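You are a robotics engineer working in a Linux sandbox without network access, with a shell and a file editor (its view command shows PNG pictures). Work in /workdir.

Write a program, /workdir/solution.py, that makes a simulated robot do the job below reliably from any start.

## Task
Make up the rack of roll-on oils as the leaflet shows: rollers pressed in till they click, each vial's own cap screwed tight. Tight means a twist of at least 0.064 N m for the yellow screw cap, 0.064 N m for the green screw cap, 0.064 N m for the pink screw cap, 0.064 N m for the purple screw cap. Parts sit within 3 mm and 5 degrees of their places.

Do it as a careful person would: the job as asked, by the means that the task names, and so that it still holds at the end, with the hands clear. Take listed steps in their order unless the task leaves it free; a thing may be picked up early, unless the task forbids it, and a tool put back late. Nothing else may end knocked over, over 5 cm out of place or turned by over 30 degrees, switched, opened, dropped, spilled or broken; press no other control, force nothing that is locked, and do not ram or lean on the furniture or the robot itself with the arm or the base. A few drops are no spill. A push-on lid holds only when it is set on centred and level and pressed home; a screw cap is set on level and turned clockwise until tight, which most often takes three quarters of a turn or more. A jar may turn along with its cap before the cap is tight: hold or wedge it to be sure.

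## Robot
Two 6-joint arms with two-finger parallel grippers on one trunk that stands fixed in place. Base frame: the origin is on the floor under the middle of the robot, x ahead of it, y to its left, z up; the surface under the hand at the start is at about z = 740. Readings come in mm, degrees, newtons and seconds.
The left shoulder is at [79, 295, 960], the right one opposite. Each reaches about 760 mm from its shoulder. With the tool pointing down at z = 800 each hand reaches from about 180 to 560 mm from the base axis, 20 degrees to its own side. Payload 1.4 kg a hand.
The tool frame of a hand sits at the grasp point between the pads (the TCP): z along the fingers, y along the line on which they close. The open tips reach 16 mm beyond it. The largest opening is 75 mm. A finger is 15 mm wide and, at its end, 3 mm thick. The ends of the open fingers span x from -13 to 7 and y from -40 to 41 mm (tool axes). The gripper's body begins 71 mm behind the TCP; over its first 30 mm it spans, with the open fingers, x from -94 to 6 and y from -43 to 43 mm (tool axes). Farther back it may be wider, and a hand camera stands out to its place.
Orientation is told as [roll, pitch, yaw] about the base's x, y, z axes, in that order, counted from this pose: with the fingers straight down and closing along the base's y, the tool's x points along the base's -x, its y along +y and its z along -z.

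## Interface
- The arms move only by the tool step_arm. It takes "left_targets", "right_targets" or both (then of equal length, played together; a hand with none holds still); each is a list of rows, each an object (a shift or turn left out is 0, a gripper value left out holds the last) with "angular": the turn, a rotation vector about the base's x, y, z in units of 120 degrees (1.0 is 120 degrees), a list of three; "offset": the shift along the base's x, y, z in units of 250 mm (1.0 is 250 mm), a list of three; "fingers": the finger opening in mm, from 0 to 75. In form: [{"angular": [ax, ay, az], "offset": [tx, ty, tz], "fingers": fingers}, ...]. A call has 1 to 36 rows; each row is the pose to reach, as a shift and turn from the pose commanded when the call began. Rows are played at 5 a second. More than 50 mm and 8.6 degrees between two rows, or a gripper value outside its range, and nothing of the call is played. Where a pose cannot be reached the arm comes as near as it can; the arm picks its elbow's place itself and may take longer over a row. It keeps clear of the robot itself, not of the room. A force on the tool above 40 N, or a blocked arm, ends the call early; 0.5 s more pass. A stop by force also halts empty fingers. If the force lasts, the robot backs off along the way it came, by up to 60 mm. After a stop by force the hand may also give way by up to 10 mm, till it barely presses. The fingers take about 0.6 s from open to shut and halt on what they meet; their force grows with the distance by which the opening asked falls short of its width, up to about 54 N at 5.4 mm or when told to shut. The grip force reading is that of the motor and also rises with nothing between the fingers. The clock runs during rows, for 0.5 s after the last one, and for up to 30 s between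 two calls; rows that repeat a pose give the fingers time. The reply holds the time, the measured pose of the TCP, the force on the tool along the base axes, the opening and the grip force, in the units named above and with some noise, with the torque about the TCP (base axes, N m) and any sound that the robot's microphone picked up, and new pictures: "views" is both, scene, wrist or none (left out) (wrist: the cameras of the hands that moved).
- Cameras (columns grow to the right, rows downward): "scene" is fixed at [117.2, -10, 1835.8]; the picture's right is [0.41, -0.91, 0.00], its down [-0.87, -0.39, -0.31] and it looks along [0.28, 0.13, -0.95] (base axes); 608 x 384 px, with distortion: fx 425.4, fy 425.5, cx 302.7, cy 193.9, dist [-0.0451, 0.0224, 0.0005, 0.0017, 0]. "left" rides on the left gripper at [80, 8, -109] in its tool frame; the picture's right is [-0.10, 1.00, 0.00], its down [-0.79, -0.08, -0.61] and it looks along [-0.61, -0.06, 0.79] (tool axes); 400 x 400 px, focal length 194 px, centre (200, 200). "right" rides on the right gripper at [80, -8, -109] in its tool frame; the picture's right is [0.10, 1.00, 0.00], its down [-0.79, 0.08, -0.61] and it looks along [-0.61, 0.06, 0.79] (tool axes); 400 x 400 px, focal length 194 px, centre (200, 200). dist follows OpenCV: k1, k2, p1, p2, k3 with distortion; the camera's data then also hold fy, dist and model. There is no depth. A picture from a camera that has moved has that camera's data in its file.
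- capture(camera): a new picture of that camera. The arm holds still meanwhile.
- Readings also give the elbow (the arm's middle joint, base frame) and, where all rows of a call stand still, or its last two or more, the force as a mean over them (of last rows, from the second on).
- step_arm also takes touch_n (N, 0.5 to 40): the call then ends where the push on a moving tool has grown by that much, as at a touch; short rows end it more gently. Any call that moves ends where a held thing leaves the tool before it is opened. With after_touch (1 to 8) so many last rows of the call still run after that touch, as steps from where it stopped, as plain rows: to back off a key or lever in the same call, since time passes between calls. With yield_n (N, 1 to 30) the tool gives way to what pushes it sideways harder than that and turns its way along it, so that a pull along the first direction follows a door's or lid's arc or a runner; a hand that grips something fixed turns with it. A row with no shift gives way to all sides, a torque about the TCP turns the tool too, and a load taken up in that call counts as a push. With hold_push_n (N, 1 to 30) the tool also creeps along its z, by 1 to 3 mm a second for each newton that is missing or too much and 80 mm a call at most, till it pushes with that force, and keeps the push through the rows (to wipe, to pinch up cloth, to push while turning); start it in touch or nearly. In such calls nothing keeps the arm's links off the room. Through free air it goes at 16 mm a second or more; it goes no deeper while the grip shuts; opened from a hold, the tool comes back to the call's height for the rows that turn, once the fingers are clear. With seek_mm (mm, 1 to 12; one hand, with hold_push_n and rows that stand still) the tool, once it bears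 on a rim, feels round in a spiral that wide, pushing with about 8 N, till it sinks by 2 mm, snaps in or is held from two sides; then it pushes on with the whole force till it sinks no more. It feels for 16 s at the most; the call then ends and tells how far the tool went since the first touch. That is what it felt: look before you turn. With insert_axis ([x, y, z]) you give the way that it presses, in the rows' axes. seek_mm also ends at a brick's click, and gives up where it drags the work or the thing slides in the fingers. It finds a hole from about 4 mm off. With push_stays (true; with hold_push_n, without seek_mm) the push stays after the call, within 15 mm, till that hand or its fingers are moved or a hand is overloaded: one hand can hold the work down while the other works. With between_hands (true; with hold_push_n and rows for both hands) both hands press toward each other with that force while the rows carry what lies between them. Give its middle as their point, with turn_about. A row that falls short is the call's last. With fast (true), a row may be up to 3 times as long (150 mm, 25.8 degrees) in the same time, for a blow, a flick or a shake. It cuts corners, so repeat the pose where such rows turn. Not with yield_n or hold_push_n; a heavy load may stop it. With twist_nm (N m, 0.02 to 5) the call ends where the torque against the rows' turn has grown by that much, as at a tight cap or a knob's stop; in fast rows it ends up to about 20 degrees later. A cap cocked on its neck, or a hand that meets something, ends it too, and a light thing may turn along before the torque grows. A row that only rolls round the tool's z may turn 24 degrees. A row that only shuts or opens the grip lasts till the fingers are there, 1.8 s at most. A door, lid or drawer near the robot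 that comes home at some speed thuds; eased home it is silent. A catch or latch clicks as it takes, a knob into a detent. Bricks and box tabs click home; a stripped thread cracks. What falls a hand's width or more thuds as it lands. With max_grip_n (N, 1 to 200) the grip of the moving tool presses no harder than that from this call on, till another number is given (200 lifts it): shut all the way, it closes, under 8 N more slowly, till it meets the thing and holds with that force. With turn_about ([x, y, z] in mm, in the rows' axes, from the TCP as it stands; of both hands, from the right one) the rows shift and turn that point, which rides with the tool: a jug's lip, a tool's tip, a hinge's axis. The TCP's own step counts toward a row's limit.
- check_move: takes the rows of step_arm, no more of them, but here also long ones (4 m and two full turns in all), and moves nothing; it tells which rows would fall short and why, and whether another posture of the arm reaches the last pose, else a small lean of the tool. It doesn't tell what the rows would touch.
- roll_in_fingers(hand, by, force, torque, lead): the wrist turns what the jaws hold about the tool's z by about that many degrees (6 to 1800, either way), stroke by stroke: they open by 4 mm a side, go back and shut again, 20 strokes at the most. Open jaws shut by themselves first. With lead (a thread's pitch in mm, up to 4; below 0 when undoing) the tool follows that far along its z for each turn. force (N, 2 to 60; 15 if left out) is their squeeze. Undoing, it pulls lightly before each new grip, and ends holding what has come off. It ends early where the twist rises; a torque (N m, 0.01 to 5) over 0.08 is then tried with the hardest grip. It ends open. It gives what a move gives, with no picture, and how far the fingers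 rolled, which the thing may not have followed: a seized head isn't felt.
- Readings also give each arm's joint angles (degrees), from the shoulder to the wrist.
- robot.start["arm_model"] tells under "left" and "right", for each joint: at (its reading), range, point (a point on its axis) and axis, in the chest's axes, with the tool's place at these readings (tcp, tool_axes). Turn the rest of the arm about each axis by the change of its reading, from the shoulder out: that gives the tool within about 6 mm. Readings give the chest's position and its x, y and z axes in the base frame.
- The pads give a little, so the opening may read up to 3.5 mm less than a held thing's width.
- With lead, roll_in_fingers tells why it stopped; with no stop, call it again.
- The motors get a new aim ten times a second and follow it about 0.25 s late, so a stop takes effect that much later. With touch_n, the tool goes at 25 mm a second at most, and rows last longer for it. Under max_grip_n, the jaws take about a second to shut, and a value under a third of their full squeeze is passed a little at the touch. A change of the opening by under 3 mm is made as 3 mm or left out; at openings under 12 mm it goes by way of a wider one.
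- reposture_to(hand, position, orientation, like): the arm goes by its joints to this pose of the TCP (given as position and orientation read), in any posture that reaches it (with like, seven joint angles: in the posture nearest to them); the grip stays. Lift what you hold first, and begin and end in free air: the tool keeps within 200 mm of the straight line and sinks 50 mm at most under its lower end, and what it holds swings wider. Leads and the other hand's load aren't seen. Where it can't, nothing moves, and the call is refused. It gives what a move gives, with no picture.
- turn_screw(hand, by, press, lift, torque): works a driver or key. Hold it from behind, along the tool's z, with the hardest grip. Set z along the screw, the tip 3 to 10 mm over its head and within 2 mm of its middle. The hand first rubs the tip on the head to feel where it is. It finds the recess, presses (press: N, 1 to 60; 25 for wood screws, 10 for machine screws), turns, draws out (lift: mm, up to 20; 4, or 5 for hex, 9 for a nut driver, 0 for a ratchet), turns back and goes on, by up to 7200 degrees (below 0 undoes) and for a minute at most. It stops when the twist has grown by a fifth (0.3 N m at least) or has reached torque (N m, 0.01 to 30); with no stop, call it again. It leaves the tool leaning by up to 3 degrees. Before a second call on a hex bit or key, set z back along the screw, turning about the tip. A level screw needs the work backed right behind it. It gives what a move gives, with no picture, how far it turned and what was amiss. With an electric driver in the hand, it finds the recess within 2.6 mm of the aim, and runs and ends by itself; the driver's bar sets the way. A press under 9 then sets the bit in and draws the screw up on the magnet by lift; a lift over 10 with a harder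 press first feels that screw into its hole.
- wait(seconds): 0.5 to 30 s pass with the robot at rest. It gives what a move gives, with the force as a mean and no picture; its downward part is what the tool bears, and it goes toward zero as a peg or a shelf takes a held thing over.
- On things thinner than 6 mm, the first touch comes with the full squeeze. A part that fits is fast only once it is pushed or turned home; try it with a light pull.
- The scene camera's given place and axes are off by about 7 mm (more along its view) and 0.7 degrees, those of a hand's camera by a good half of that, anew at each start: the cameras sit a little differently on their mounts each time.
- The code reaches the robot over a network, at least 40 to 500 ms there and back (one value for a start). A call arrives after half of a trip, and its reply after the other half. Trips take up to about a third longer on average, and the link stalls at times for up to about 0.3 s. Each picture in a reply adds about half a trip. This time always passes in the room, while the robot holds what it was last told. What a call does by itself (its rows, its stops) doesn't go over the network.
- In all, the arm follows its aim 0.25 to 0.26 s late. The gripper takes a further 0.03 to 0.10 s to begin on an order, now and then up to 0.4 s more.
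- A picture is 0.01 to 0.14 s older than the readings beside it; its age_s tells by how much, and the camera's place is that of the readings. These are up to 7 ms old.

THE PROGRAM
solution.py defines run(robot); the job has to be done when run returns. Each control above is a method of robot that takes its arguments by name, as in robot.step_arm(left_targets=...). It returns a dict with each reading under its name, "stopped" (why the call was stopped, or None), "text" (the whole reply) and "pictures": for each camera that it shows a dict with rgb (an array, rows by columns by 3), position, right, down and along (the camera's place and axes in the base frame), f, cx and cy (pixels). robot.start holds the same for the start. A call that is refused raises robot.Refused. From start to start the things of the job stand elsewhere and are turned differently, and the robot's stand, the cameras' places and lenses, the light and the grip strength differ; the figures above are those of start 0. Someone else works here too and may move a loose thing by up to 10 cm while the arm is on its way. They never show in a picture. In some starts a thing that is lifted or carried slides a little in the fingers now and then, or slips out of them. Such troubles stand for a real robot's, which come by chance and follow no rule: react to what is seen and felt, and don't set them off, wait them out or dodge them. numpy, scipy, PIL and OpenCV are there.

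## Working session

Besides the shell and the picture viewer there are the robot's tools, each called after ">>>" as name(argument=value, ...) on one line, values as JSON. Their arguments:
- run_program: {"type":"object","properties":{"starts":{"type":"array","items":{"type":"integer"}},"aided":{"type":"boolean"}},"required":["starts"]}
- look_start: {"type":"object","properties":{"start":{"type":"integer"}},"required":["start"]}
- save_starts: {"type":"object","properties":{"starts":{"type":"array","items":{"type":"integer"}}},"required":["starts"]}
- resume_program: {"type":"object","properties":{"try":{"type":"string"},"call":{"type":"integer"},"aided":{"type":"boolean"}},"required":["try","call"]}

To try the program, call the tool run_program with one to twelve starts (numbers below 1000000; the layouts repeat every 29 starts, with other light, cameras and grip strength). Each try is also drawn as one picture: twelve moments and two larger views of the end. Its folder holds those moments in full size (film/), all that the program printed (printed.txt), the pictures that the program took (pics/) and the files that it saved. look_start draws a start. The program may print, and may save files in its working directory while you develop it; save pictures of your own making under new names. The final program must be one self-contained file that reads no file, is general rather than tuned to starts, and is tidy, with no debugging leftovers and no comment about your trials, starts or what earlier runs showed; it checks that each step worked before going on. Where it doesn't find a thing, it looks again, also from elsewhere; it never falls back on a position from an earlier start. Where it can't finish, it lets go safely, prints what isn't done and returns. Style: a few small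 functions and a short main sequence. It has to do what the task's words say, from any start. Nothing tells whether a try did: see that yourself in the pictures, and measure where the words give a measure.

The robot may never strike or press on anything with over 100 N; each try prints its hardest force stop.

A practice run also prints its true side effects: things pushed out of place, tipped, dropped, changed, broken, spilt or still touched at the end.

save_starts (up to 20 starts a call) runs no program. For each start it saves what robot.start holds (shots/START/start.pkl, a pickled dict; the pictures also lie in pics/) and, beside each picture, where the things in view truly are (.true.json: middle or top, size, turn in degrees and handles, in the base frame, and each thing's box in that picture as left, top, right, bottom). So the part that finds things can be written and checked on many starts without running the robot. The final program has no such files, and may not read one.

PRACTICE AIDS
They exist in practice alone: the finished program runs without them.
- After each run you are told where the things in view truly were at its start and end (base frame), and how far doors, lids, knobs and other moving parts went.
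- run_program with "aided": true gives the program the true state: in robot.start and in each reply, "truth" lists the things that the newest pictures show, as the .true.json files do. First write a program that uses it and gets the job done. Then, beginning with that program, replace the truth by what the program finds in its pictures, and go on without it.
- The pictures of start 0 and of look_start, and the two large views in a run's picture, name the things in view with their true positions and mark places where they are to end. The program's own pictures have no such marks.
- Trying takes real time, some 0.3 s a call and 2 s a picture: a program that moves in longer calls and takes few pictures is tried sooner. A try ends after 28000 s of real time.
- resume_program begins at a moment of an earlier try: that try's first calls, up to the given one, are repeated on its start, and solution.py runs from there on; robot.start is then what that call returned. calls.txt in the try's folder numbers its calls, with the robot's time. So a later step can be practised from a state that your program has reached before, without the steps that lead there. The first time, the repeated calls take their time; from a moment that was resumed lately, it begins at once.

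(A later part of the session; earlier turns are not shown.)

```bash
cd /workdir/dev; cat src/30_*.py src/50_*.py; cat sub.py build.py
```

```text
# ---------------------------------------------------------------- pictures

BOARD_CHROMA, GRIPPER_CHROMA = (-0.25, -0.13), (-0.045, -0.07)


def project(camera, points):
    """The pixels of points, for one camera or many; those behind the camera land far outside the picture."""
    seen = (points - camera[..., None, :3, 3]) @ camera[..., :3, :3]
    return seen[..., :2] / np.maximum(seen[..., 2:], 1.0) * FOCAL + CENTRE


def on_level(camera, pixels, z):
    """Where the rays of pixels meet the height z."""
    pixels = np.asarray(pixels, float)
    rays = np.concatenate([(pixels - CENTRE) / FOCAL, np.ones_like(pixels[..., :1])], -1) @ camera[:3, :3].T
    return camera[:3, 3] + rays * (z - camera[2, 3]) / np.minimum(rays[..., 2:], -1e-3)


def sample(image, pixels, outside=0.0):
    """An image's values at pixels, between the grid points too."""
    flat = pixels.reshape(-1, 2).astype(np.float32)
    rows = np.resize(flat, (len(flat) // 1024 + 1, 1024, 2))
    values = cv2.remap(image, rows, None, cv2.INTER_LINEAR, borderValue=(outside,) * 4)
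    return values.reshape(-1, *image.shape[2:])[:len(flat)].reshape(*pixels.shape[:-1], *image.shape[2:])


def paint(mask, pixels):
    """Fills the convex hull of pixels."""
    hull = cv2.convexHull(np.round(np.clip(pixels.reshape(-1, 2), -2000, 2000) * 8).astype(np.int32))
    cv2.fillConvexPoly(mask, hull, 1, shift=3)


def grow(mask, by):
    return cv2.dilate(mask.astype(np.uint8), cv2.getStructuringElement(cv2.MORPH_ELLIPSE, (2 * by + 1,) * 2))


class Picture:
    """A hand camera's picture with its colour layers, each from 0 to 1."""

    def __init__(self, side, rgb, q, opening, cast):
        self.side, self.q, self.opening = side, q, opening
        self.rgb = rgb
        self.levers = weight_levers(side, q)
        self.camera = self.tool = self.free = self.clear = None
        self.cast = colour_cast(rgb, cast)
        red, blue, self.light = chroma(rgb, self.cast)
        warmth, tint = red + 0.45 * blue, np.hypot(red + 0.03, blue + 0.08)
        self.layers = {
            'board': ramp(red, -0.02, -0.14) * ramp(red, -0.6, -0.45) * ramp(blue, -0.5, -0.35) * ramp(blue, 0.17, 0.07),
            'wood': ramp(red, 0.02, 0.1) * ramp(blue, -0.14, -0.24) * ramp(warmth, 0.16, 0.1) * ramp(warmth, -0.25, -0.1),
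            'plate': ramp(warmth, 0.07, 0.13) * ramp(warmth, 0.36, 0.28) * ramp(blue, -0.08, -0.16),
            'white': ramp(tint, 0.14, 0.05) * ramp(self.light, 3.8, 4.2),
            'oil': ramp(warmth, -0.04, -0.09) * ramp(blue, -0.18, -0.28) * ramp(red, -0.2, -0.1) * ramp(blue, -1.0, -0.75),
            'pale': ramp(red, -0.17, -0.08) * ramp(red, 0.15, 0.08) * ramp(blue, -0.07, -0.13) * ramp(self.light, 3.6, 4.0),
            'glare': ramp(self.light, 5.35, 5.5),
            'yellow': ramp(blue, -0.6, -0.95) * ramp(warmth, -0.08, -0.2) * ramp(red, -0.15, 0.0),
            'green': ramp(red + blue, -0.55, -0.9) * ramp(red, -0.05, -0.25),
            'pink': ramp(red + blue, 0.1, 0.38) * ramp(red - blue, 0.0, 0.15),
            'purple': ramp(blue, 0.02, 0.3) * ramp(blue - red, -0.1, 0.05),
            'dark': ramp(self.light, 4.5, 3.9) * ramp(tint, 0.3, 0.2)}
        self.edges = edge_field(rgb)
        self.layers['band'] = np.maximum.reduce([0.8 * self.layers['white'], *(self.layers[colour] for colour in COLOURS)])

    def place(self, tool, camera, margin=2):
        """Takes note of where the picture was taken and of which pixels the gripper leaves free."""
        self.tool, self.camera = tool, camera
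        hidden = np.zeros((PIXELS, PIXELS), np.uint8)
        for finger in project(camera, carry(tool, finger_corners(self.opening))):
            for section in range(len(finger) - 1):
                paint(hidden, finger[section:section + 2])
        paint(hidden, project(camera, carry(tool, box_corners((-94, 9), (-52, 52), (-64, -135)))))
        self.free = self.clear = 1 - grow(hidden, margin).astype(np.float32)

    def without(self, bodies):
        """The same picture, in which the colours of bodies do not count."""
        hidden, same = np.zeros((PIXELS, PIXELS), np.uint8), copy(self)
        for points in bodies:
            paint(hidden, project(self.camera, points))
        same.free = self.free * (1 - grow(hidden, 1))
        return same


def chroma(rgb, cast):
    """The logarithms of red over green, of blue over green and of the brightness, with the camera's cast taken out."""
    logs = np.log(cv2.GaussianBlur(rgb.astype(np.float32), (0, 0), 0.7) * np.exp([-cast[0], 0, -cast[1]], dtype=np.float32) + 6)
    return logs[..., 0] - logs[..., 1], logs[..., 2] - logs[..., 1], logs.mean(2)


def edge_field(rgb):
    """At each pixel, a vector at twice the angle of the colour's slope, about 1 long on an edge of any contrast."""
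    logs = np.log(rgb.astype(np.float32) + 6)
    slope = (cv2.Sobel(logs, -1, 1, 0) + 1j * cv2.Sobel(logs, -1, 0, 1)) / 8
    doubled = (slope ** 2).mean(2) / (cv2.GaussianBlur((np.abs(slope) ** 2).mean(2), (0, 0), 1.3) + 0.0004)
    return np.dstack([doubled.real, doubled.imag]).astype(np.float32)


def colour_cast(rgb, last):
    """The camera's colour cast: roughly from the grey gripper, then from the board if enough of it shows."""
    gripper = rgb[310:395, 160:240].mean((0, 1)) + 0.1
    cast = rough = np.log(gripper[::2] / gripper[1]) - GRIPPER_CHROMA
    for radius in (0.11, 0.08, 0.06, 0.06):
        red, blue, light = chroma(rgb[:260:2, ::2], cast)
        off = np.dstack([red, blue])[light > 3.5] - BOARD_CHROMA
        near = off[np.linalg.norm(off, axis=1) < radius]
        if len(near) < 800:
            return rough if last is None else last
        cast = cast + near.mean(0)
    return cast


def exact_edges(picture, pixels, normals):
    """Where, near pixels, the colour is half way from one side's to the other's; and how much the sides differ."""
    steps = np.arange(-2.75, 2.8, 0.25)
    colours = sample(picture.rgb.astype(np.float32), pixels[:, None] + steps[:, None] * normals[:, None])
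    first, last = colours[:, :3].mean(1, keepdims=True), colours[:, -3:].mean(1, keepdims=True)
    contrast = ((last - first) ** 2).sum(2)
    share = np.clip(((colours - first) * (last - first)).sum(2) / (contrast + 1), -0.2, 1.2)
    offset = np.clip(2.875 - 0.25 * share.sum(1), -1.5, 1.5)
    return pixels + offset[:, None] * normals, np.sqrt(contrast[:, 0])


def find_edges(picture, layer, pixels, normals, span):
    """Looks along normals for where a layer rises. Gives the edges' pixels and which of them are sound."""
    steps = np.arange(-span - 3, span + 3.1, 0.5)
    sums = np.cumsum(sample(layer, pixels[:, None] + steps[:, None] * normals[:, None]), 1)
    rise = (sums[:, 12:] - sums[:, 6:-6] - sums[:, 6:-6] + sums[:, :-12]) / 6
    offsets = steps[6:-6] + 0.25
    best = np.argmax(rise - 0.25 * np.abs(offsets) / span, 1)
    edges, contrast = exact_edges(picture, pixels + offsets[best, None] * normals, normals)
    inside = ((edges > 3) & (edges < PIXELS - 4)).all(1)
    return edges, (rise[np.arange(len(best)), best] > 0.45) & (contrast > 15) & inside


# ---------------------------------------------------------------- moving an arm

STIFFNESS = np.radians([80.0, 80, 80, 10, 10, 10])
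SHAKE = np.array([0.45, 1.1, -1.1, 0.6, 0.55, 0.6])
HOVER = 45.0
PARKED = {side: tool_pose((230, 500 * side, 960), 50 * side) for side in HAND}


def joint_path(side, corners, step=35):
    """Even steps of the joints from the first corner through the others, each short enough for a row."""
    path = []
    for start, end in zip(corners, corners[1:]):
        poses = [forward(side, q)[0] for q in np.linspace(start, end, 5)]
        longest = max(max(np.linalg.norm(b[:3, 3] - a[:3, 3]) / step, np.linalg.norm(turn_between(a, b)) / 7.5)
                      for a, b in zip(poses, poses[1:]))
        path += list(np.linspace(start, end, int(4 * longest) + 2)[1:])
    return path


def between(poses, step, degrees=5.0):
    """Even steps on straight lines from the first pose through the others."""
    steps = []
    for start, end in zip(poses, poses[1:]):
        count = int(max(np.linalg.norm(end[:3, 3] - start[:3, 3]) / step, np.linalg.norm(turn_between(start, end)) / degrees)) + 1
        steps += [blend(start, end, k / count) for k in range(1, count + 1)]
    return steps


def shaken(path, strength=0.6, fading=8):
    """A path with a slight shaking that keeps the joints from sticking, and that dies away at the path's end."""
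    rows = [*path, *[path[-1]] * fading]
    shares = [strength] * len(path) + list(np.linspace(0, 0.8, fading)[::-1])
    return [q + SHAKE * share * (-1) ** k for k, (q, share) in enumerate(zip(rows, shares))]


def yielding(side, pose, point):
    """How far the joints give for each newton that lifts a point of the tool, and the most that is not felt as a block."""
    q = backward(side, pose)
    joints = forward(side, q)[1]
    give = np.cross(joints[:, 1], carry(pose, point) - joints[:, 0])[:, 2] / 1000 / STIFFNESS
    return give, min(11.5 / np.abs(give).max(), 132 / np.linalg.norm((forward(side, q + give)[0] - pose)[:3, 3]))


def bearing_down(calibration, side, pose, force, point):
    """The aim at which the soft joints keep the tool at a pose while a point of it pushes down with a force."""
    give, most = yielding(side, pose, point)
    return calibration.readings(side, pose) - give * min(force, most)


class Arm:
    """Takes true poses, sends the rows that lead there and keeps the newest readings."""

    def __init__(self, robot, side, calibration):
        self.robot, self.side, self.name, self.calibration = robot, side, HAND[side], calibration
        self.cast, self.heard = None, ''
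        self.reposture(PARKED[side])

    def reposture(self, read):
        """Goes to a pose as the motors read it, which also makes sure of where the arm aims."""
        axes = (read @ FINGERS_DOWN)[:3, :3]
        angles = np.degrees([np.arctan2(axes[2, 1], axes[2, 2]), -np.arcsin(axes[2, 0]), np.arctan2(axes[1, 0], axes[0, 0])])
        self.note(self.robot.reposture_to(hand=self.name, position=read[:3, 3].tolist(), orientation=angles.tolist()))
        self.aim = backward(self.side, read)

    def note(self, reply):
        roll, pitch, yaw = reply[f'{self.name}_orientation']
        read = shift(*reply[f'{self.name}_position']) @ turn(z=yaw) @ turn(y=pitch) @ turn(x=roll) @ FINGERS_DOWN
        self.q = backward(self.side, read)
        if np.isnan(self.q).any():
            self.q = np.delete(reply[f'{self.name}_joint angles'], 2)
        self.opening = reply[f'{self.name}_grip_width']
        self.heard += str(reply.get('heard') or '')
        self.reply = reply

    @property
    def tool(self):
        return self.calibration.tool(self.side, self.q)

    def play(self, path, fingers=None, **options):
        """Plays joint angles as rows."""
        for first in range(0, len(path), 36):
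            start, part = forward(self.side, self.aim)[0], path[first:first + 36]
            rows = [{'offset': list((pose[:3, 3] - start[:3, 3]) / 250), 'angular': list(turn_between(start, pose) / 120),
                     **({} if fingers is None else {'fingers': float(fingers)})}
                    for pose in (forward(self.side, q)[0] for q in part)]
            self.note(self.robot.step_arm(**{f'{self.name}_targets': rows}, **options))
            self.aim = part[-1]
            if self.reply['stopped'] or 'the measured one' in self.reply['text']:
                self.aim = self.q
                raise Trouble(f"the {self.name} arm was stopped: {self.reply['stopped'] or 'out of reach'}")

    def paced(self, path):
        """A path with more rows where the joints' errors change, since these follow only slowly."""
        corners = [self.aim, *path]
        drifts = self.calibration.drift(self.side, np.array([forward(self.side, q)[0] for q in corners]))
        counts = np.minimum(np.abs(np.diff(drifts, axis=0)).max(1) / 0.8, 20).astype(int) + 1
        return [q for start, end, count in zip(corners, path, counts) for q in np.linspace(start, end, count + 1)[1:]]

    def through(self, poses, step, degrees=5.0):
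        """The joints' path on straight lines from where the arm aims through poses."""
        start = self.calibration.tool(self.side, self.aim)
        return self.paced([self.calibration.readings(self.side, pose) for pose in between([start, *poses], step, degrees)])

    def slide(self, pose, step=12, fingers=None):
        path = self.through([pose], step)
        self.play(path + path[-1:], fingers)

    def ease(self, pose, step=6, fingers=None):
        """Goes straight to a pose and comes to rest right there. Tells how far above it the tool has stayed."""
        self.play(shaken(self.through([pose], step)), fingers)
        return self.tool[2, 3] - pose[2, 3]

    def rise(self, step=6):
        """Goes straight up to hovering height, or as near to that as the arm reaches."""
        poses = np.array([shift(z=share * HOVER) @ self.tool for share in (1, 0.7, 0.4)])
        self.play(shaken(self.through([poses[np.argmax(self.calibration.leeway(self.side, poses) > -3)]], step), fading=1))

    def press(self, pose, force, point, rows=4):
        aim = bearing_down(self.calibration, self.side, pose, force, point)
        self.play(shaken(list(np.linspace(self.aim, aim, rows + 1)[1:]), 0.5, 4))

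    def grip(self, opening, force=200, rows=3):
        self.play([self.aim] * rows, min(opening, 75), max_grip_n=force)

    def picture(self):
        reply = self.robot.capture(camera=self.name)
        picture = Picture(self.side, reply['pictures'][self.name]['rgb'], self.q, self.opening, self.cast)
        self.cast = picture.cast
        self.calibration.place(picture)
        return picture


def sub(f,a,b):
    import glob
    f=glob.glob(f'/workdir/dev/src/{f}*')[0] if f[0].isdigit() else '/workdir/dev/'+f
    s=open(f).read();assert s.count(a)==1,(f,a,s.count(a));open(f,'w').write(s.replace(a,b))
import sys,glob,os
src=''.join(open(f).read() for f in sorted(glob.glob('/workdir/dev/src/[0-9]*.py')))
open('/workdir/dev/lib.py','w').write(src)
if len(sys.argv)>1:
    extra='' if sys.argv[1]=='final' else ''.join('\n\n'+open('/workdir/dev/'+f).read() for f in ['devhooks.py']+sys.argv[1:])
    head='' if sys.argv[1]=='final' else "import os\nos.environ['OMP_NUM_THREADS']=os.environ['OPENBLAS_NUM_THREADS']='1'\n"
    open('/workdir/solution.py','w').write(head+src.rstrip()+'\n'+extra)
```

```bash
cd /workdir/dev; cat src/40_*.py; cat devhooks.py; cat tr.py
```

```text
# ---------------------------------------------------------------- calibration

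# Mean and spread of what makes the tool and its camera lie elsewhere than the motors say.
ARM_TERMS = {'zero': ([0] * 6, [0.7, 0.8, 0.8, 4, 2.5, 4]),
             'sag': ([0, 0.1, 0.05, 0.6, 0.5, 0], [0.001, 0.15, 0.15, 0.3, 0.3, 0.001]),
             'play': ([0] * 6, [0.12, 0.07, 0.07, 0.12, 0.12, 0.12]),
             'stand': ([0, 0, -2, 0, -0.95, 0], [2, 3, 3, 0.2, 0.3, 0.001]),
             'tip': ([0] * 3, [1, 1, 3]),
             'mount': ([0] * 6, [4, 4, 5, 0.3, 0.3, 0.3])}
STAND_PER_WRIST_ZERO = 4.6
UNKNOWN_PLACE = (30.0, 30.0, 8.0)


@dataclass
class Edges:
    """Points on a thing's edges, in its own frame, with their direction and the way to the layer's side."""
    owner: str
    layer: str
    points: np.ndarray
    along: np.ndarray
    toward: np.ndarray


def straight_edges(owner, layer, segments, spacing):
    """Edges along segments, each given as start, end and the way to the layer's side."""
    rows = []
    for start, end, toward in segments:
        count = max(1, int(np.linalg.norm(end - start) / spacing))
        rows += [(start + (end - start) * (k + 0.5) / count, unit(end - start), toward) for k in range(count)]
    return Edges(owner, layer, *np.array(rows, float).transpose(1, 0, 2))


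def box_edges(name, eye, plate_seated):
    """Where a box meets the board's colour, as seen from a point in the box's frame."""
    length, width, foot, top = BOXES[name]
    corners = np.array([(length, width, 0), (-length, width, 0), (-length, -width, 0), (length, -width, 0)], float)
    outward = np.array([(0, 1, 0), (-1, 0, 0), (0, -1, 0), (1, 0, 0)], float)
    ahead = ((eye - corners) * outward).sum(1)
    faces_eye, segments = ahead > 0, []
    for k in range(4):
        level = UP * (foot if faces_eye[k] and name != 'board' else top)
        if name == 'base' and plate_seated:
            inset = (length, width, 0) @ np.abs(outward[k]) - (*BOXES['plate'][:2], 0) @ np.abs(outward[k])
            if -ahead[k] * (RACK_TOP - top) > inset * (eye[2] - top):
                level = UP * RACK_TOP - inset * outward[k]
        segments.append((corners[k] + level, corners[(k + 1) % 4] + level, outward[k] * (-1 if name == 'board' else 1)))
        if name != 'board' and faces_eye[k] != faces_eye[k - 1]:
            segments.append((corners[k] + UP * foot, corners[k] + UP * top, outward[k if faces_eye[k] else k - 1] * 1e-3
                             + outward[k - 1 if faces_eye[k] else k]))
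    return straight_edges(name, 'board', segments, 9 if name == 'board' else 5)


def plate_edges(eye):
    """The long edges of the plate in the base: its top where it faces away from the eye, else the gap at the base's rim."""
    length, width = BOXES['plate'][:2]
    segments = []
    for sign in (1, -1):
        y, z = (width + 0.6, BOXES['base'][3]) if sign * eye[1] > width else (width - 0.6, RACK_TOP)
        segments.append((np.array([-length, sign * y, z]), np.array([length, sign * y, z]), (0, -sign, 0)))
    return straight_edges('base', 'plate', segments, 7)


def dot_edges(colour, eye):
    """The part of a coloured dot's rim that shows over the walls of the empty base."""
    outward = ring(12)
    points = np.array([SLOT_X[colour], 0, FLOOR_Z]) + DOT_RADIUS * outward
    at_rim = points + (eye - points) * (BOXES['base'][3] - FLOOR_Z) / (eye[2] - FLOOR_Z)
    shown = (np.abs(at_rim[:, :2]) < (102, 20)).all(1)
    return Edges('base', colour, points[shown], np.cross(UP, outward)[shown], -outward[shown])


def finger_edges(opening):
    """The outline of the open fingers' ends, as their own camera sees it."""
    segments = []
    for sign, finger in zip((1, -1), finger_corners(opening, FINGER_DEPTH[:6]) + [0, 0, 0]):
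        inward, gap = np.array([0.0, -sign, 0]), np.array([0, 0.3 * sign, 0])
        segments += [(a[1], b[1], inward) for a, b in zip(finger, finger[1:])]
        segments += [(a[3] + gap, b[3] + gap, -inward) for a, b in zip(finger, finger[1:])]
        segments += [(finger[0, 0] + gap, finger[0, 3] + gap, -inward), (finger[0, 0], finger[0, 1], -UP)]
    return straight_edges('tool', 'dark', segments, 2)


class Calibration:
    """A Kalman filter on both arms' errors and on the places of the boxes, fed with the edges in pictures."""

    def __init__(self):
        terms = {(side, name): term for side in HAND for name, term in ARM_TERMS.items()}
        terms.update({name: ([0, 0, 0], UNKNOWN_PLACE) for name in BOXES})
        ends = np.cumsum([len(mean) for mean, _ in terms.values()])
        self.index = {key: np.arange(end - len(terms[key][0]), end) for key, end in zip(terms, ends)}
        self.state = np.concatenate([mean for mean, _ in terms.values()]).astype(float)
        root = np.diag(np.concatenate([spread for _, spread in terms.values()]))
        for side in HAND:
            root[self.index[side, 'stand'][0]] += STAND_PER_WRIST_ZERO * root[self.index[side, 'zero'][3]]
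        self.covariance = root @ root.T
        self.last_q = {}
        self.boxes = set()
        self.plate_seated = False

    def stand(self, side, state):
        error = state[self.index[side, 'stand']]
        return shift(*shoulder(side) + error[:3]) @ turn(*error[3:]) @ shift(*-shoulder(side))

    def drift(self, side, poses, state=None):
        """The part of the joints' errors that acts like a shifted stand. It grows as the arm is stretched out."""
        small = self.stand(side, (self.state if state is None else state) / 1000)
        return np.nan_to_num(backward(side, small @ poses) - backward(side, poses)) * 1000

    def tool(self, side, q, levers=None, state=None):
        """The tool's true pose at the readings q."""
        state = self.state if state is None else state
        zero, play, sag, tip = (state[self.index[side, name]] for name in ('zero', 'play', 'sag', 'tip'))
        q = q + zero + play + sag * (weight_levers(side, q) if levers is None else levers)
        return forward(side, q + self.drift(side, forward(side, q)[0], state))[0] @ shift(*tip)

    def mount(self, side, state=None):
        error = (self.state if state is None else state)[self.index[side, 'mount']]
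        return shift(*error[:3]) @ turn(*error[3:]) @ camera_mount(side)

    def rough_readings(self, side, poses):
        poses = inverse(self.stand(side, self.state)) @ poses @ shift(*-self.state[self.index[side, 'tip']])
        return backward(side, poses) - self.state[self.index[side, 'zero']]

    def readings(self, side, pose):
        """The readings at which the tool truly has this pose."""
        aim = pose
        for _ in range(4):
            q = self.rough_readings(side, aim)
            if np.isnan(q).any():
                raise Trouble('a pose is out of reach')
            aim = pose @ inverse(self.tool(side, q)) @ aim
        return q

    def leeway(self, side, poses):
        """How many degrees each pose keeps from the nearest end of a joint and from a straight arm; below 0 out of reach."""
        true, read = backward(side, poses), self.rough_readings(side, poses)
        room = np.minimum(np.minimum(true, read) - JOINT_LOW, JOINT_HIGH - np.maximum(true, read)).min(-1)
        bent = read[..., 2] - 22 - np.linalg.norm(self.state[self.index[side, 'stand']][:2])
        return np.nan_to_num(np.minimum(room, bent), nan=-90.0)

    def box(self, name, state=None):
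        x, y, heading = (self.state if state is None else state)[self.index[name]]
        return shift(x, y) @ turn(z=heading)

    def set_box(self, name, place, spread=(5, 5, 2)):
        """Starts afresh with a box at x, y and heading."""
        index = self.index[name]
        self.state[index] = place
        self.covariance[index, :] = self.covariance[:, index] = 0
        self.covariance[index, index] = np.square(spread)
        self.boxes.add(name)

    def loosen(self, name, spread):
        self.covariance[self.index[name], self.index[name]] += np.square(spread)

    def moved(self, side, q):
        """The joints' play is forgotten as the arm moves on."""
        travel = np.abs(q - self.last_q.get(side, q + 90))
        kept = np.ones(len(self.state))
        index = self.index[side, 'play']
        kept[index] = np.exp(-travel / 2 - travel.max() / 30)
        self.state *= kept
        self.covariance *= np.outer(kept, kept)
        self.covariance[index, index] += (1 - kept[index] ** 2) * np.square(ARM_TERMS['play'][1])
        self.last_q[side] = q

    def place(self, picture, margin=2):
        tool = self.tool(picture.side, picture.q, picture.levers)
        picture.place(tool, tool @ self.mount(picture.side), margin)

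    def views(self, picture, owners, state):
        """The picture's camera in the frame of each owner."""
        mount = self.mount(picture.side, state)
        camera = self.tool(picture.side, picture.q, picture.levers, state) @ mount
        return {owner: mount if owner == 'tool' else inverse(self.box(owner, state)) @ camera for owner in owners}

    def match(self, picture, owners, span):
        """For each owner: its edge points that were found in the picture, their pixels and normals."""
        views, matches = self.views(picture, owners, self.state), []
        for owner, view in views.items():
            eye = view[:3, 3]
            groups = [finger_edges(picture.opening) if owner == 'tool' else box_edges(owner, eye, self.plate_seated)]
            if owner == 'base':
                groups += [plate_edges(eye)] if self.plate_seated else [dot_edges(colour, eye) for colour in COLOURS]
            for edges in groups:
                pixels = project(view, edges.points)
                shown = ((pixels > 4) & (pixels < PIXELS - 5)).all(1)
                if shown.sum() < 2:
                    continue
                points, pixels = edges.points[shown], pixels[shown]
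                normals = unit(project(view, points + 0.1 * edges.along[shown]) - pixels) @ [[0, -1], [1, 0]]
                normals *= np.sign(((project(view, points + 0.1 * edges.toward[shown]) - pixels) * normals).sum(1))[:, None]
                found, sound = find_edges(picture, picture.layers[edges.layer], pixels, normals, span)
                if owner != 'tool':
                    sound &= sample(picture.free, found) > 0.99
                matches.append((owner, points[sound], found[sound], normals[sound]))
        return matches

    def misfit(self, picture, matches, state):
        views = self.views(picture, {owner for owner, *_ in matches}, state)
        return np.concatenate([np.zeros(0)] + [((project(views[owner], points) - found) * normals).sum(1)
                                               for owner, points, found, normals in matches])

    def solve(self, prior, measures, scale):
        """One robust Gauss-Newton step on measures, each a function of the state and the indices that it uses."""
        information = np.linalg.inv(self.covariance)
        gradient = information @ (self.state - prior)
        for measure, used in measures:
            misfit = measure(self.state)
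            slopes = np.array([measure(self.state + 1e-3 * np.eye(len(self.state))[k]) - misfit for k in used]) * 1e3
            weighted = slopes / (1 + (misfit / scale) ** 2) ** 2 / (2 * scale) ** 2
            information[np.ix_(used, used)] += weighted @ slopes.T
            gradient[used] += weighted @ misfit
        self.state = self.state - np.linalg.solve(information, gradient)
        return np.linalg.inv(information)

    def used(self, side, owners):
        return np.concatenate([self.index[side, name] for name in ARM_TERMS] + [self.index[o] for o in owners if o != 'tool'])

    def learn(self, picture, owners, spans=(6, 3, 2)):
        """Takes in a picture. Tells for each box how many edge points fit along its sides and at its ends."""
        self.moved(picture.side, picture.q)
        prior = self.state.copy()
        for span in spans:
            self.place(picture, int(span / 2) + 2)
            matches = self.match(picture, owners, span)
            measure = (lambda state: self.misfit(picture, matches, state), self.used(picture.side, owners))
            covariance = self.solve(prior, [measure], span / 3)
        self.covariance = (covariance + covariance.T) / 2
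        self.place(picture)
        support = {name: np.zeros(2) for name in BOXES}
        for match in matches:
            if match[0] in BOXES:
                at_end = np.abs(match[1][np.abs(self.misfit(picture, [match], self.state)) < 1, 0]) > BOXES[match[0]][0] - 8
                support[match[0]] += (~at_end).sum(), at_end.sum()
        return support

    def find_board(self, pictures):
        """A first rough calibration that lays the green area's outline in all pictures on one rectangle."""
        for picture in pictures:
            self.place(picture, 12)
        green, wood = (mosaic(pictures, BOARD_Z, layer) for layer in ('board', 'wood'))
        place, score = best_place([(green - wood, patch(340, 120)), (wood - green, patch(380, 160) - patch(340, 120))],
                                  range(-105, -74, 3))
        if score < 0.5:
            raise Trouble('the board is not in view')
        self.set_box('board', place, UNKNOWN_PLACE)
        outlines = [board_outline(picture, self.box('board')) for picture in pictures]

        def off_outline(picture, outline):
            def measure(state):
                points = on_level(self.views(picture, ['board'], state)['board'], outline, BOARD_Z)
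                return (np.abs(points[:, :2]) - BOXES['board'][:2]).max(1)
            return measure, self.used(picture.side, ['board'])

        prior = self.state.copy()
        for scale in (40, 25, 15, 8, 5, 3, 2):
            self.solve(prior, [off_outline(p, o) for p, o in zip(pictures, outlines)], scale)


def board_outline(picture, board):
    """Pixels on the outer border of the board's colour."""
    green = cv2.morphologyEx(((picture.layers['board'] > 0.5) * picture.free).astype(np.uint8), cv2.MORPH_OPEN, np.ones((5, 5)))
    contours = [c[:, 0] for c in cv2.findContours(green, cv2.RETR_EXTERNAL, cv2.CHAIN_APPROX_NONE)[0] if cv2.contourArea(c) > 400]
    view = inverse(board) @ picture.camera
    contours = [c for c in contours if (np.abs(on_level(view, c, BOARD_Z)[:, :2]) < (400, 180)).all(1).mean() > 0.8]
    if not contours:
        return np.zeros((0, 2))
    pixels = np.concatenate(contours)
    hull = np.zeros_like(green)
    paint(hull, pixels)
    outer = grow(1 - hull, 2) * (1 - grow(np.pad(1 - picture.free[1:-1, 1:-1], 1, constant_values=1), 4))
    return pixels[outer[pixels[:, 1], pixels[:, 0]] > 0][::4].astype(float)


# ---------------------------------------------------------------- finding the boxes

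CELL = 3.0
GRID = np.stack(np.meshgrid(np.arange(180, 800, CELL), np.arange(-560, 700, CELL)), -1)


def mosaic(pictures, z, layer):
    """A layer as it would look from above if all lay at the height z; near and steep views count most."""
    points = np.dstack([GRID, np.full(GRID.shape[:2], z)])
    total, weights = 0, 0.02
    for picture in pictures:
        pixels = project(picture.camera, points)
        weight = sample(picture.free, pixels) * unit(picture.camera[:3, 3] - points)[..., 2] ** 4
        total, weights = total + weight * sample(picture.layers[layer], pixels), weights + weight
    return (total / weights).astype(np.float32)


def patch(half_length, half_width, x=0.0):
    """A rectangle on a square grid, with its length along the columns."""
    along, across = np.meshgrid(*[np.arange(-135, 136) * CELL] * 2)
    return (ramp(np.abs(along - x) - half_length, 1.5, -1.5) * ramp(np.abs(across) - half_width, 1.5, -1.5)).astype(np.float32)


def best_place(pairs, headings, allowed=True):
    """The x, y and heading at which mosaics have the highest means over their patches, and the sum of these means."""
    reach = 1 + int(max(np.hypot(*(np.argwhere(shape) - 135).T).max() for _, shape in pairs))
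    best = (None, -np.inf)
    for heading in headings:
        matrix = cv2.getRotationMatrix2D((135, 135), -heading, 1) + [[0, 0, reach - 135]] * 2
        score = sum(cv2.filter2D(image, -1, cv2.warpAffine(shape, matrix, (2 * reach + 1,) * 2) / shape.sum(),
                                 borderType=cv2.BORDER_CONSTANT) for image, shape in pairs)
        cell = np.unravel_index(np.argmax(np.where(allowed, score, -9)), score.shape)
        if score[cell] > best[1]:
            best = ((*GRID[cell], heading), score[cell])
    return best


def search_box(calibration, name, pictures):
    """The rough place of the base, the plate or the block, and how well the pictures agree with it."""
    length, width, foot, top = BOXES[name]
    level = 0.4 * foot + 0.6 * top
    green, own = mosaic(pictures, level, 'board'), mosaic(pictures, level, 'plate' if name == 'plate' else 'wood')
    pairs = [(own - green, patch(length, width)), (0.5 * green - 0.5 * own, patch(length + 14, width + 14) - patch(length + 3, width + 3))]
    headings = np.arange(0, 180, 4)
    if name == 'base' and calibration.plate_seated:
        pairs.append((mosaic(pictures, RACK_TOP, 'plate'), patch(*BOXES['plate'][:2])))
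        headings = headings - 88 + calibration.state[calibration.index['base'][2]]
    elif name == 'base':
        pairs += [(0.5 * mosaic(pictures, FLOOR_Z, colour), patch(10, 10, x)) for colour, x in SLOT_X.items()]
        headings = np.arange(0, 360, 4)
    on_board = carry(inverse(calibration.box('board')), np.dstack([GRID, GRID[..., 0]]))
    allowed = (np.abs(on_board[..., :2]) < ((290, 100) if name == 'block' else (350, 140))).all(-1)
    if calibration.plate_seated:
        allowed &= np.linalg.norm(GRID - calibration.box(name)[:2, 3], axis=-1) < 125
    return best_place(pairs, headings, allowed)


def search_leaflet(pictures):
    """The frame of the leaflet's foot, with y toward its back."""
    white, wood = (mosaic(pictures, TABLE_Z + 2, layer) for layer in ('white', 'wood'))
    behind, before = (np.roll(patch(LEAFLET_HALF_WIDTH, 12), rows, 0) for rows in (4, -4))
    x, y, heading = best_place([(white - wood, behind), (wood - white, before)], np.arange(-110, -69, 1.5), GRID[..., 0] > 600)[0]
    return shift(x, y) @ turn(z=heading)


import pickle, time, traceback, io, os, resource
np.set_printoptions(precision=1, suppress=True, linewidth=200)
class Spy:
    def __init__(s, robot):
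        s.r = robot; s.start = robot.start; s.Refused = robot.Refused; s.log = [dict(name='start', args={}, o=s.slim(robot.start))]; s.notes=[]; s.truth=[]; s.t=0; s.first=0
    def slim(s,o): return {k:v for k,v in o.items() if k not in('pictures','text','arm_model')}
    def __getattr__(s, name):
        if name.startswith('__'): raise AttributeError(name)
        def call(**k):
            o = getattr(s.r, name)(**k); s.log.append(dict(name=name, args={a:b for a,b in k.items() if 'targets' not in a}, o=s.slim(o)))
            if name=='capture': s.truth=o.get('truth') or []
            s.t=o.get('time_s',s.t)
            if o.get('heard') or o.get('stopped'): say('   !!',o.get('heard'),o.get('stopped'))
            return o
        return call
    @property
    def n(s): return s.first+len(s.log)-1
    def note(s, tag, **k): s.notes.append(dict(tag=tag, call=s.n, **k))
    def save(s): pickle.dump(dict(log=s.log, notes=s.notes, first=s.first), open('log.pkl', 'wb'))
SPY=None
def say(*a):
    with open('trace.txt','a') as f: print(f'{SPY.n:4d} {SPY.t:5.0f}',*a,file=f)
def truth_of(things,name): return [t for t in things if name in t['name']]
def checkpoint(name,obj):
    class Q(pickle.Pickler):
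        def persistent_id(s,o):
            if o is SPY: return 'robot'
            if o is SPY.Refused: return 'refused'
            if isinstance(o,type) and globals().get(o.__name__) is o: return 'class '+o.__name__
    for a in obj.arms.values(): a.reply={k:v for k,v in a.reply.items() if k!='pictures'}
    with open(f'cp_{SPY.n}_{name}.pkl','wb') as f: Q(f).dump(obj)
def restore(path):
    class U(pickle.Unpickler):
        def persistent_load(s,k): return SPY if k=='robot' else SPY.Refused if k=='refused' else globals()[k[6:]]
    SPY.first=int(os.path.basename(path).split('_')[1])
    return U(open(path,'rb')).load()
import sys,glob
# tr.py RUN [n] : lines before each trouble ; tr.py RUN a b : call range
d=glob.glob(f'/workdir/runs/{sys.argv[1]}')[0];L=[l.rstrip()[:175] for l in open(d+'/trace.txt')]
if len(sys.argv)>3:
    for l in L:
        if int(sys.argv[2])<=int(l.split()[0])<=int(sys.argv[3]) and (len(sys.argv)>4 or '   ease' not in l): print(l[:4]+l[10:])
else:
    n=int(sys.argv[2]) if len(sys.argv)>2 else 4;keep=set()
    for k,l in enumerate(L):
        if 'TROUBLE' in l: keep|=set(range(k-n,k+1))
        if ' odd ' in l or 'missing' in l or '!!' in l and 'snap' not in l: keep.add(k)
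    for k in sorted(keep): print(L[k][:4]+L[k][10:])
```

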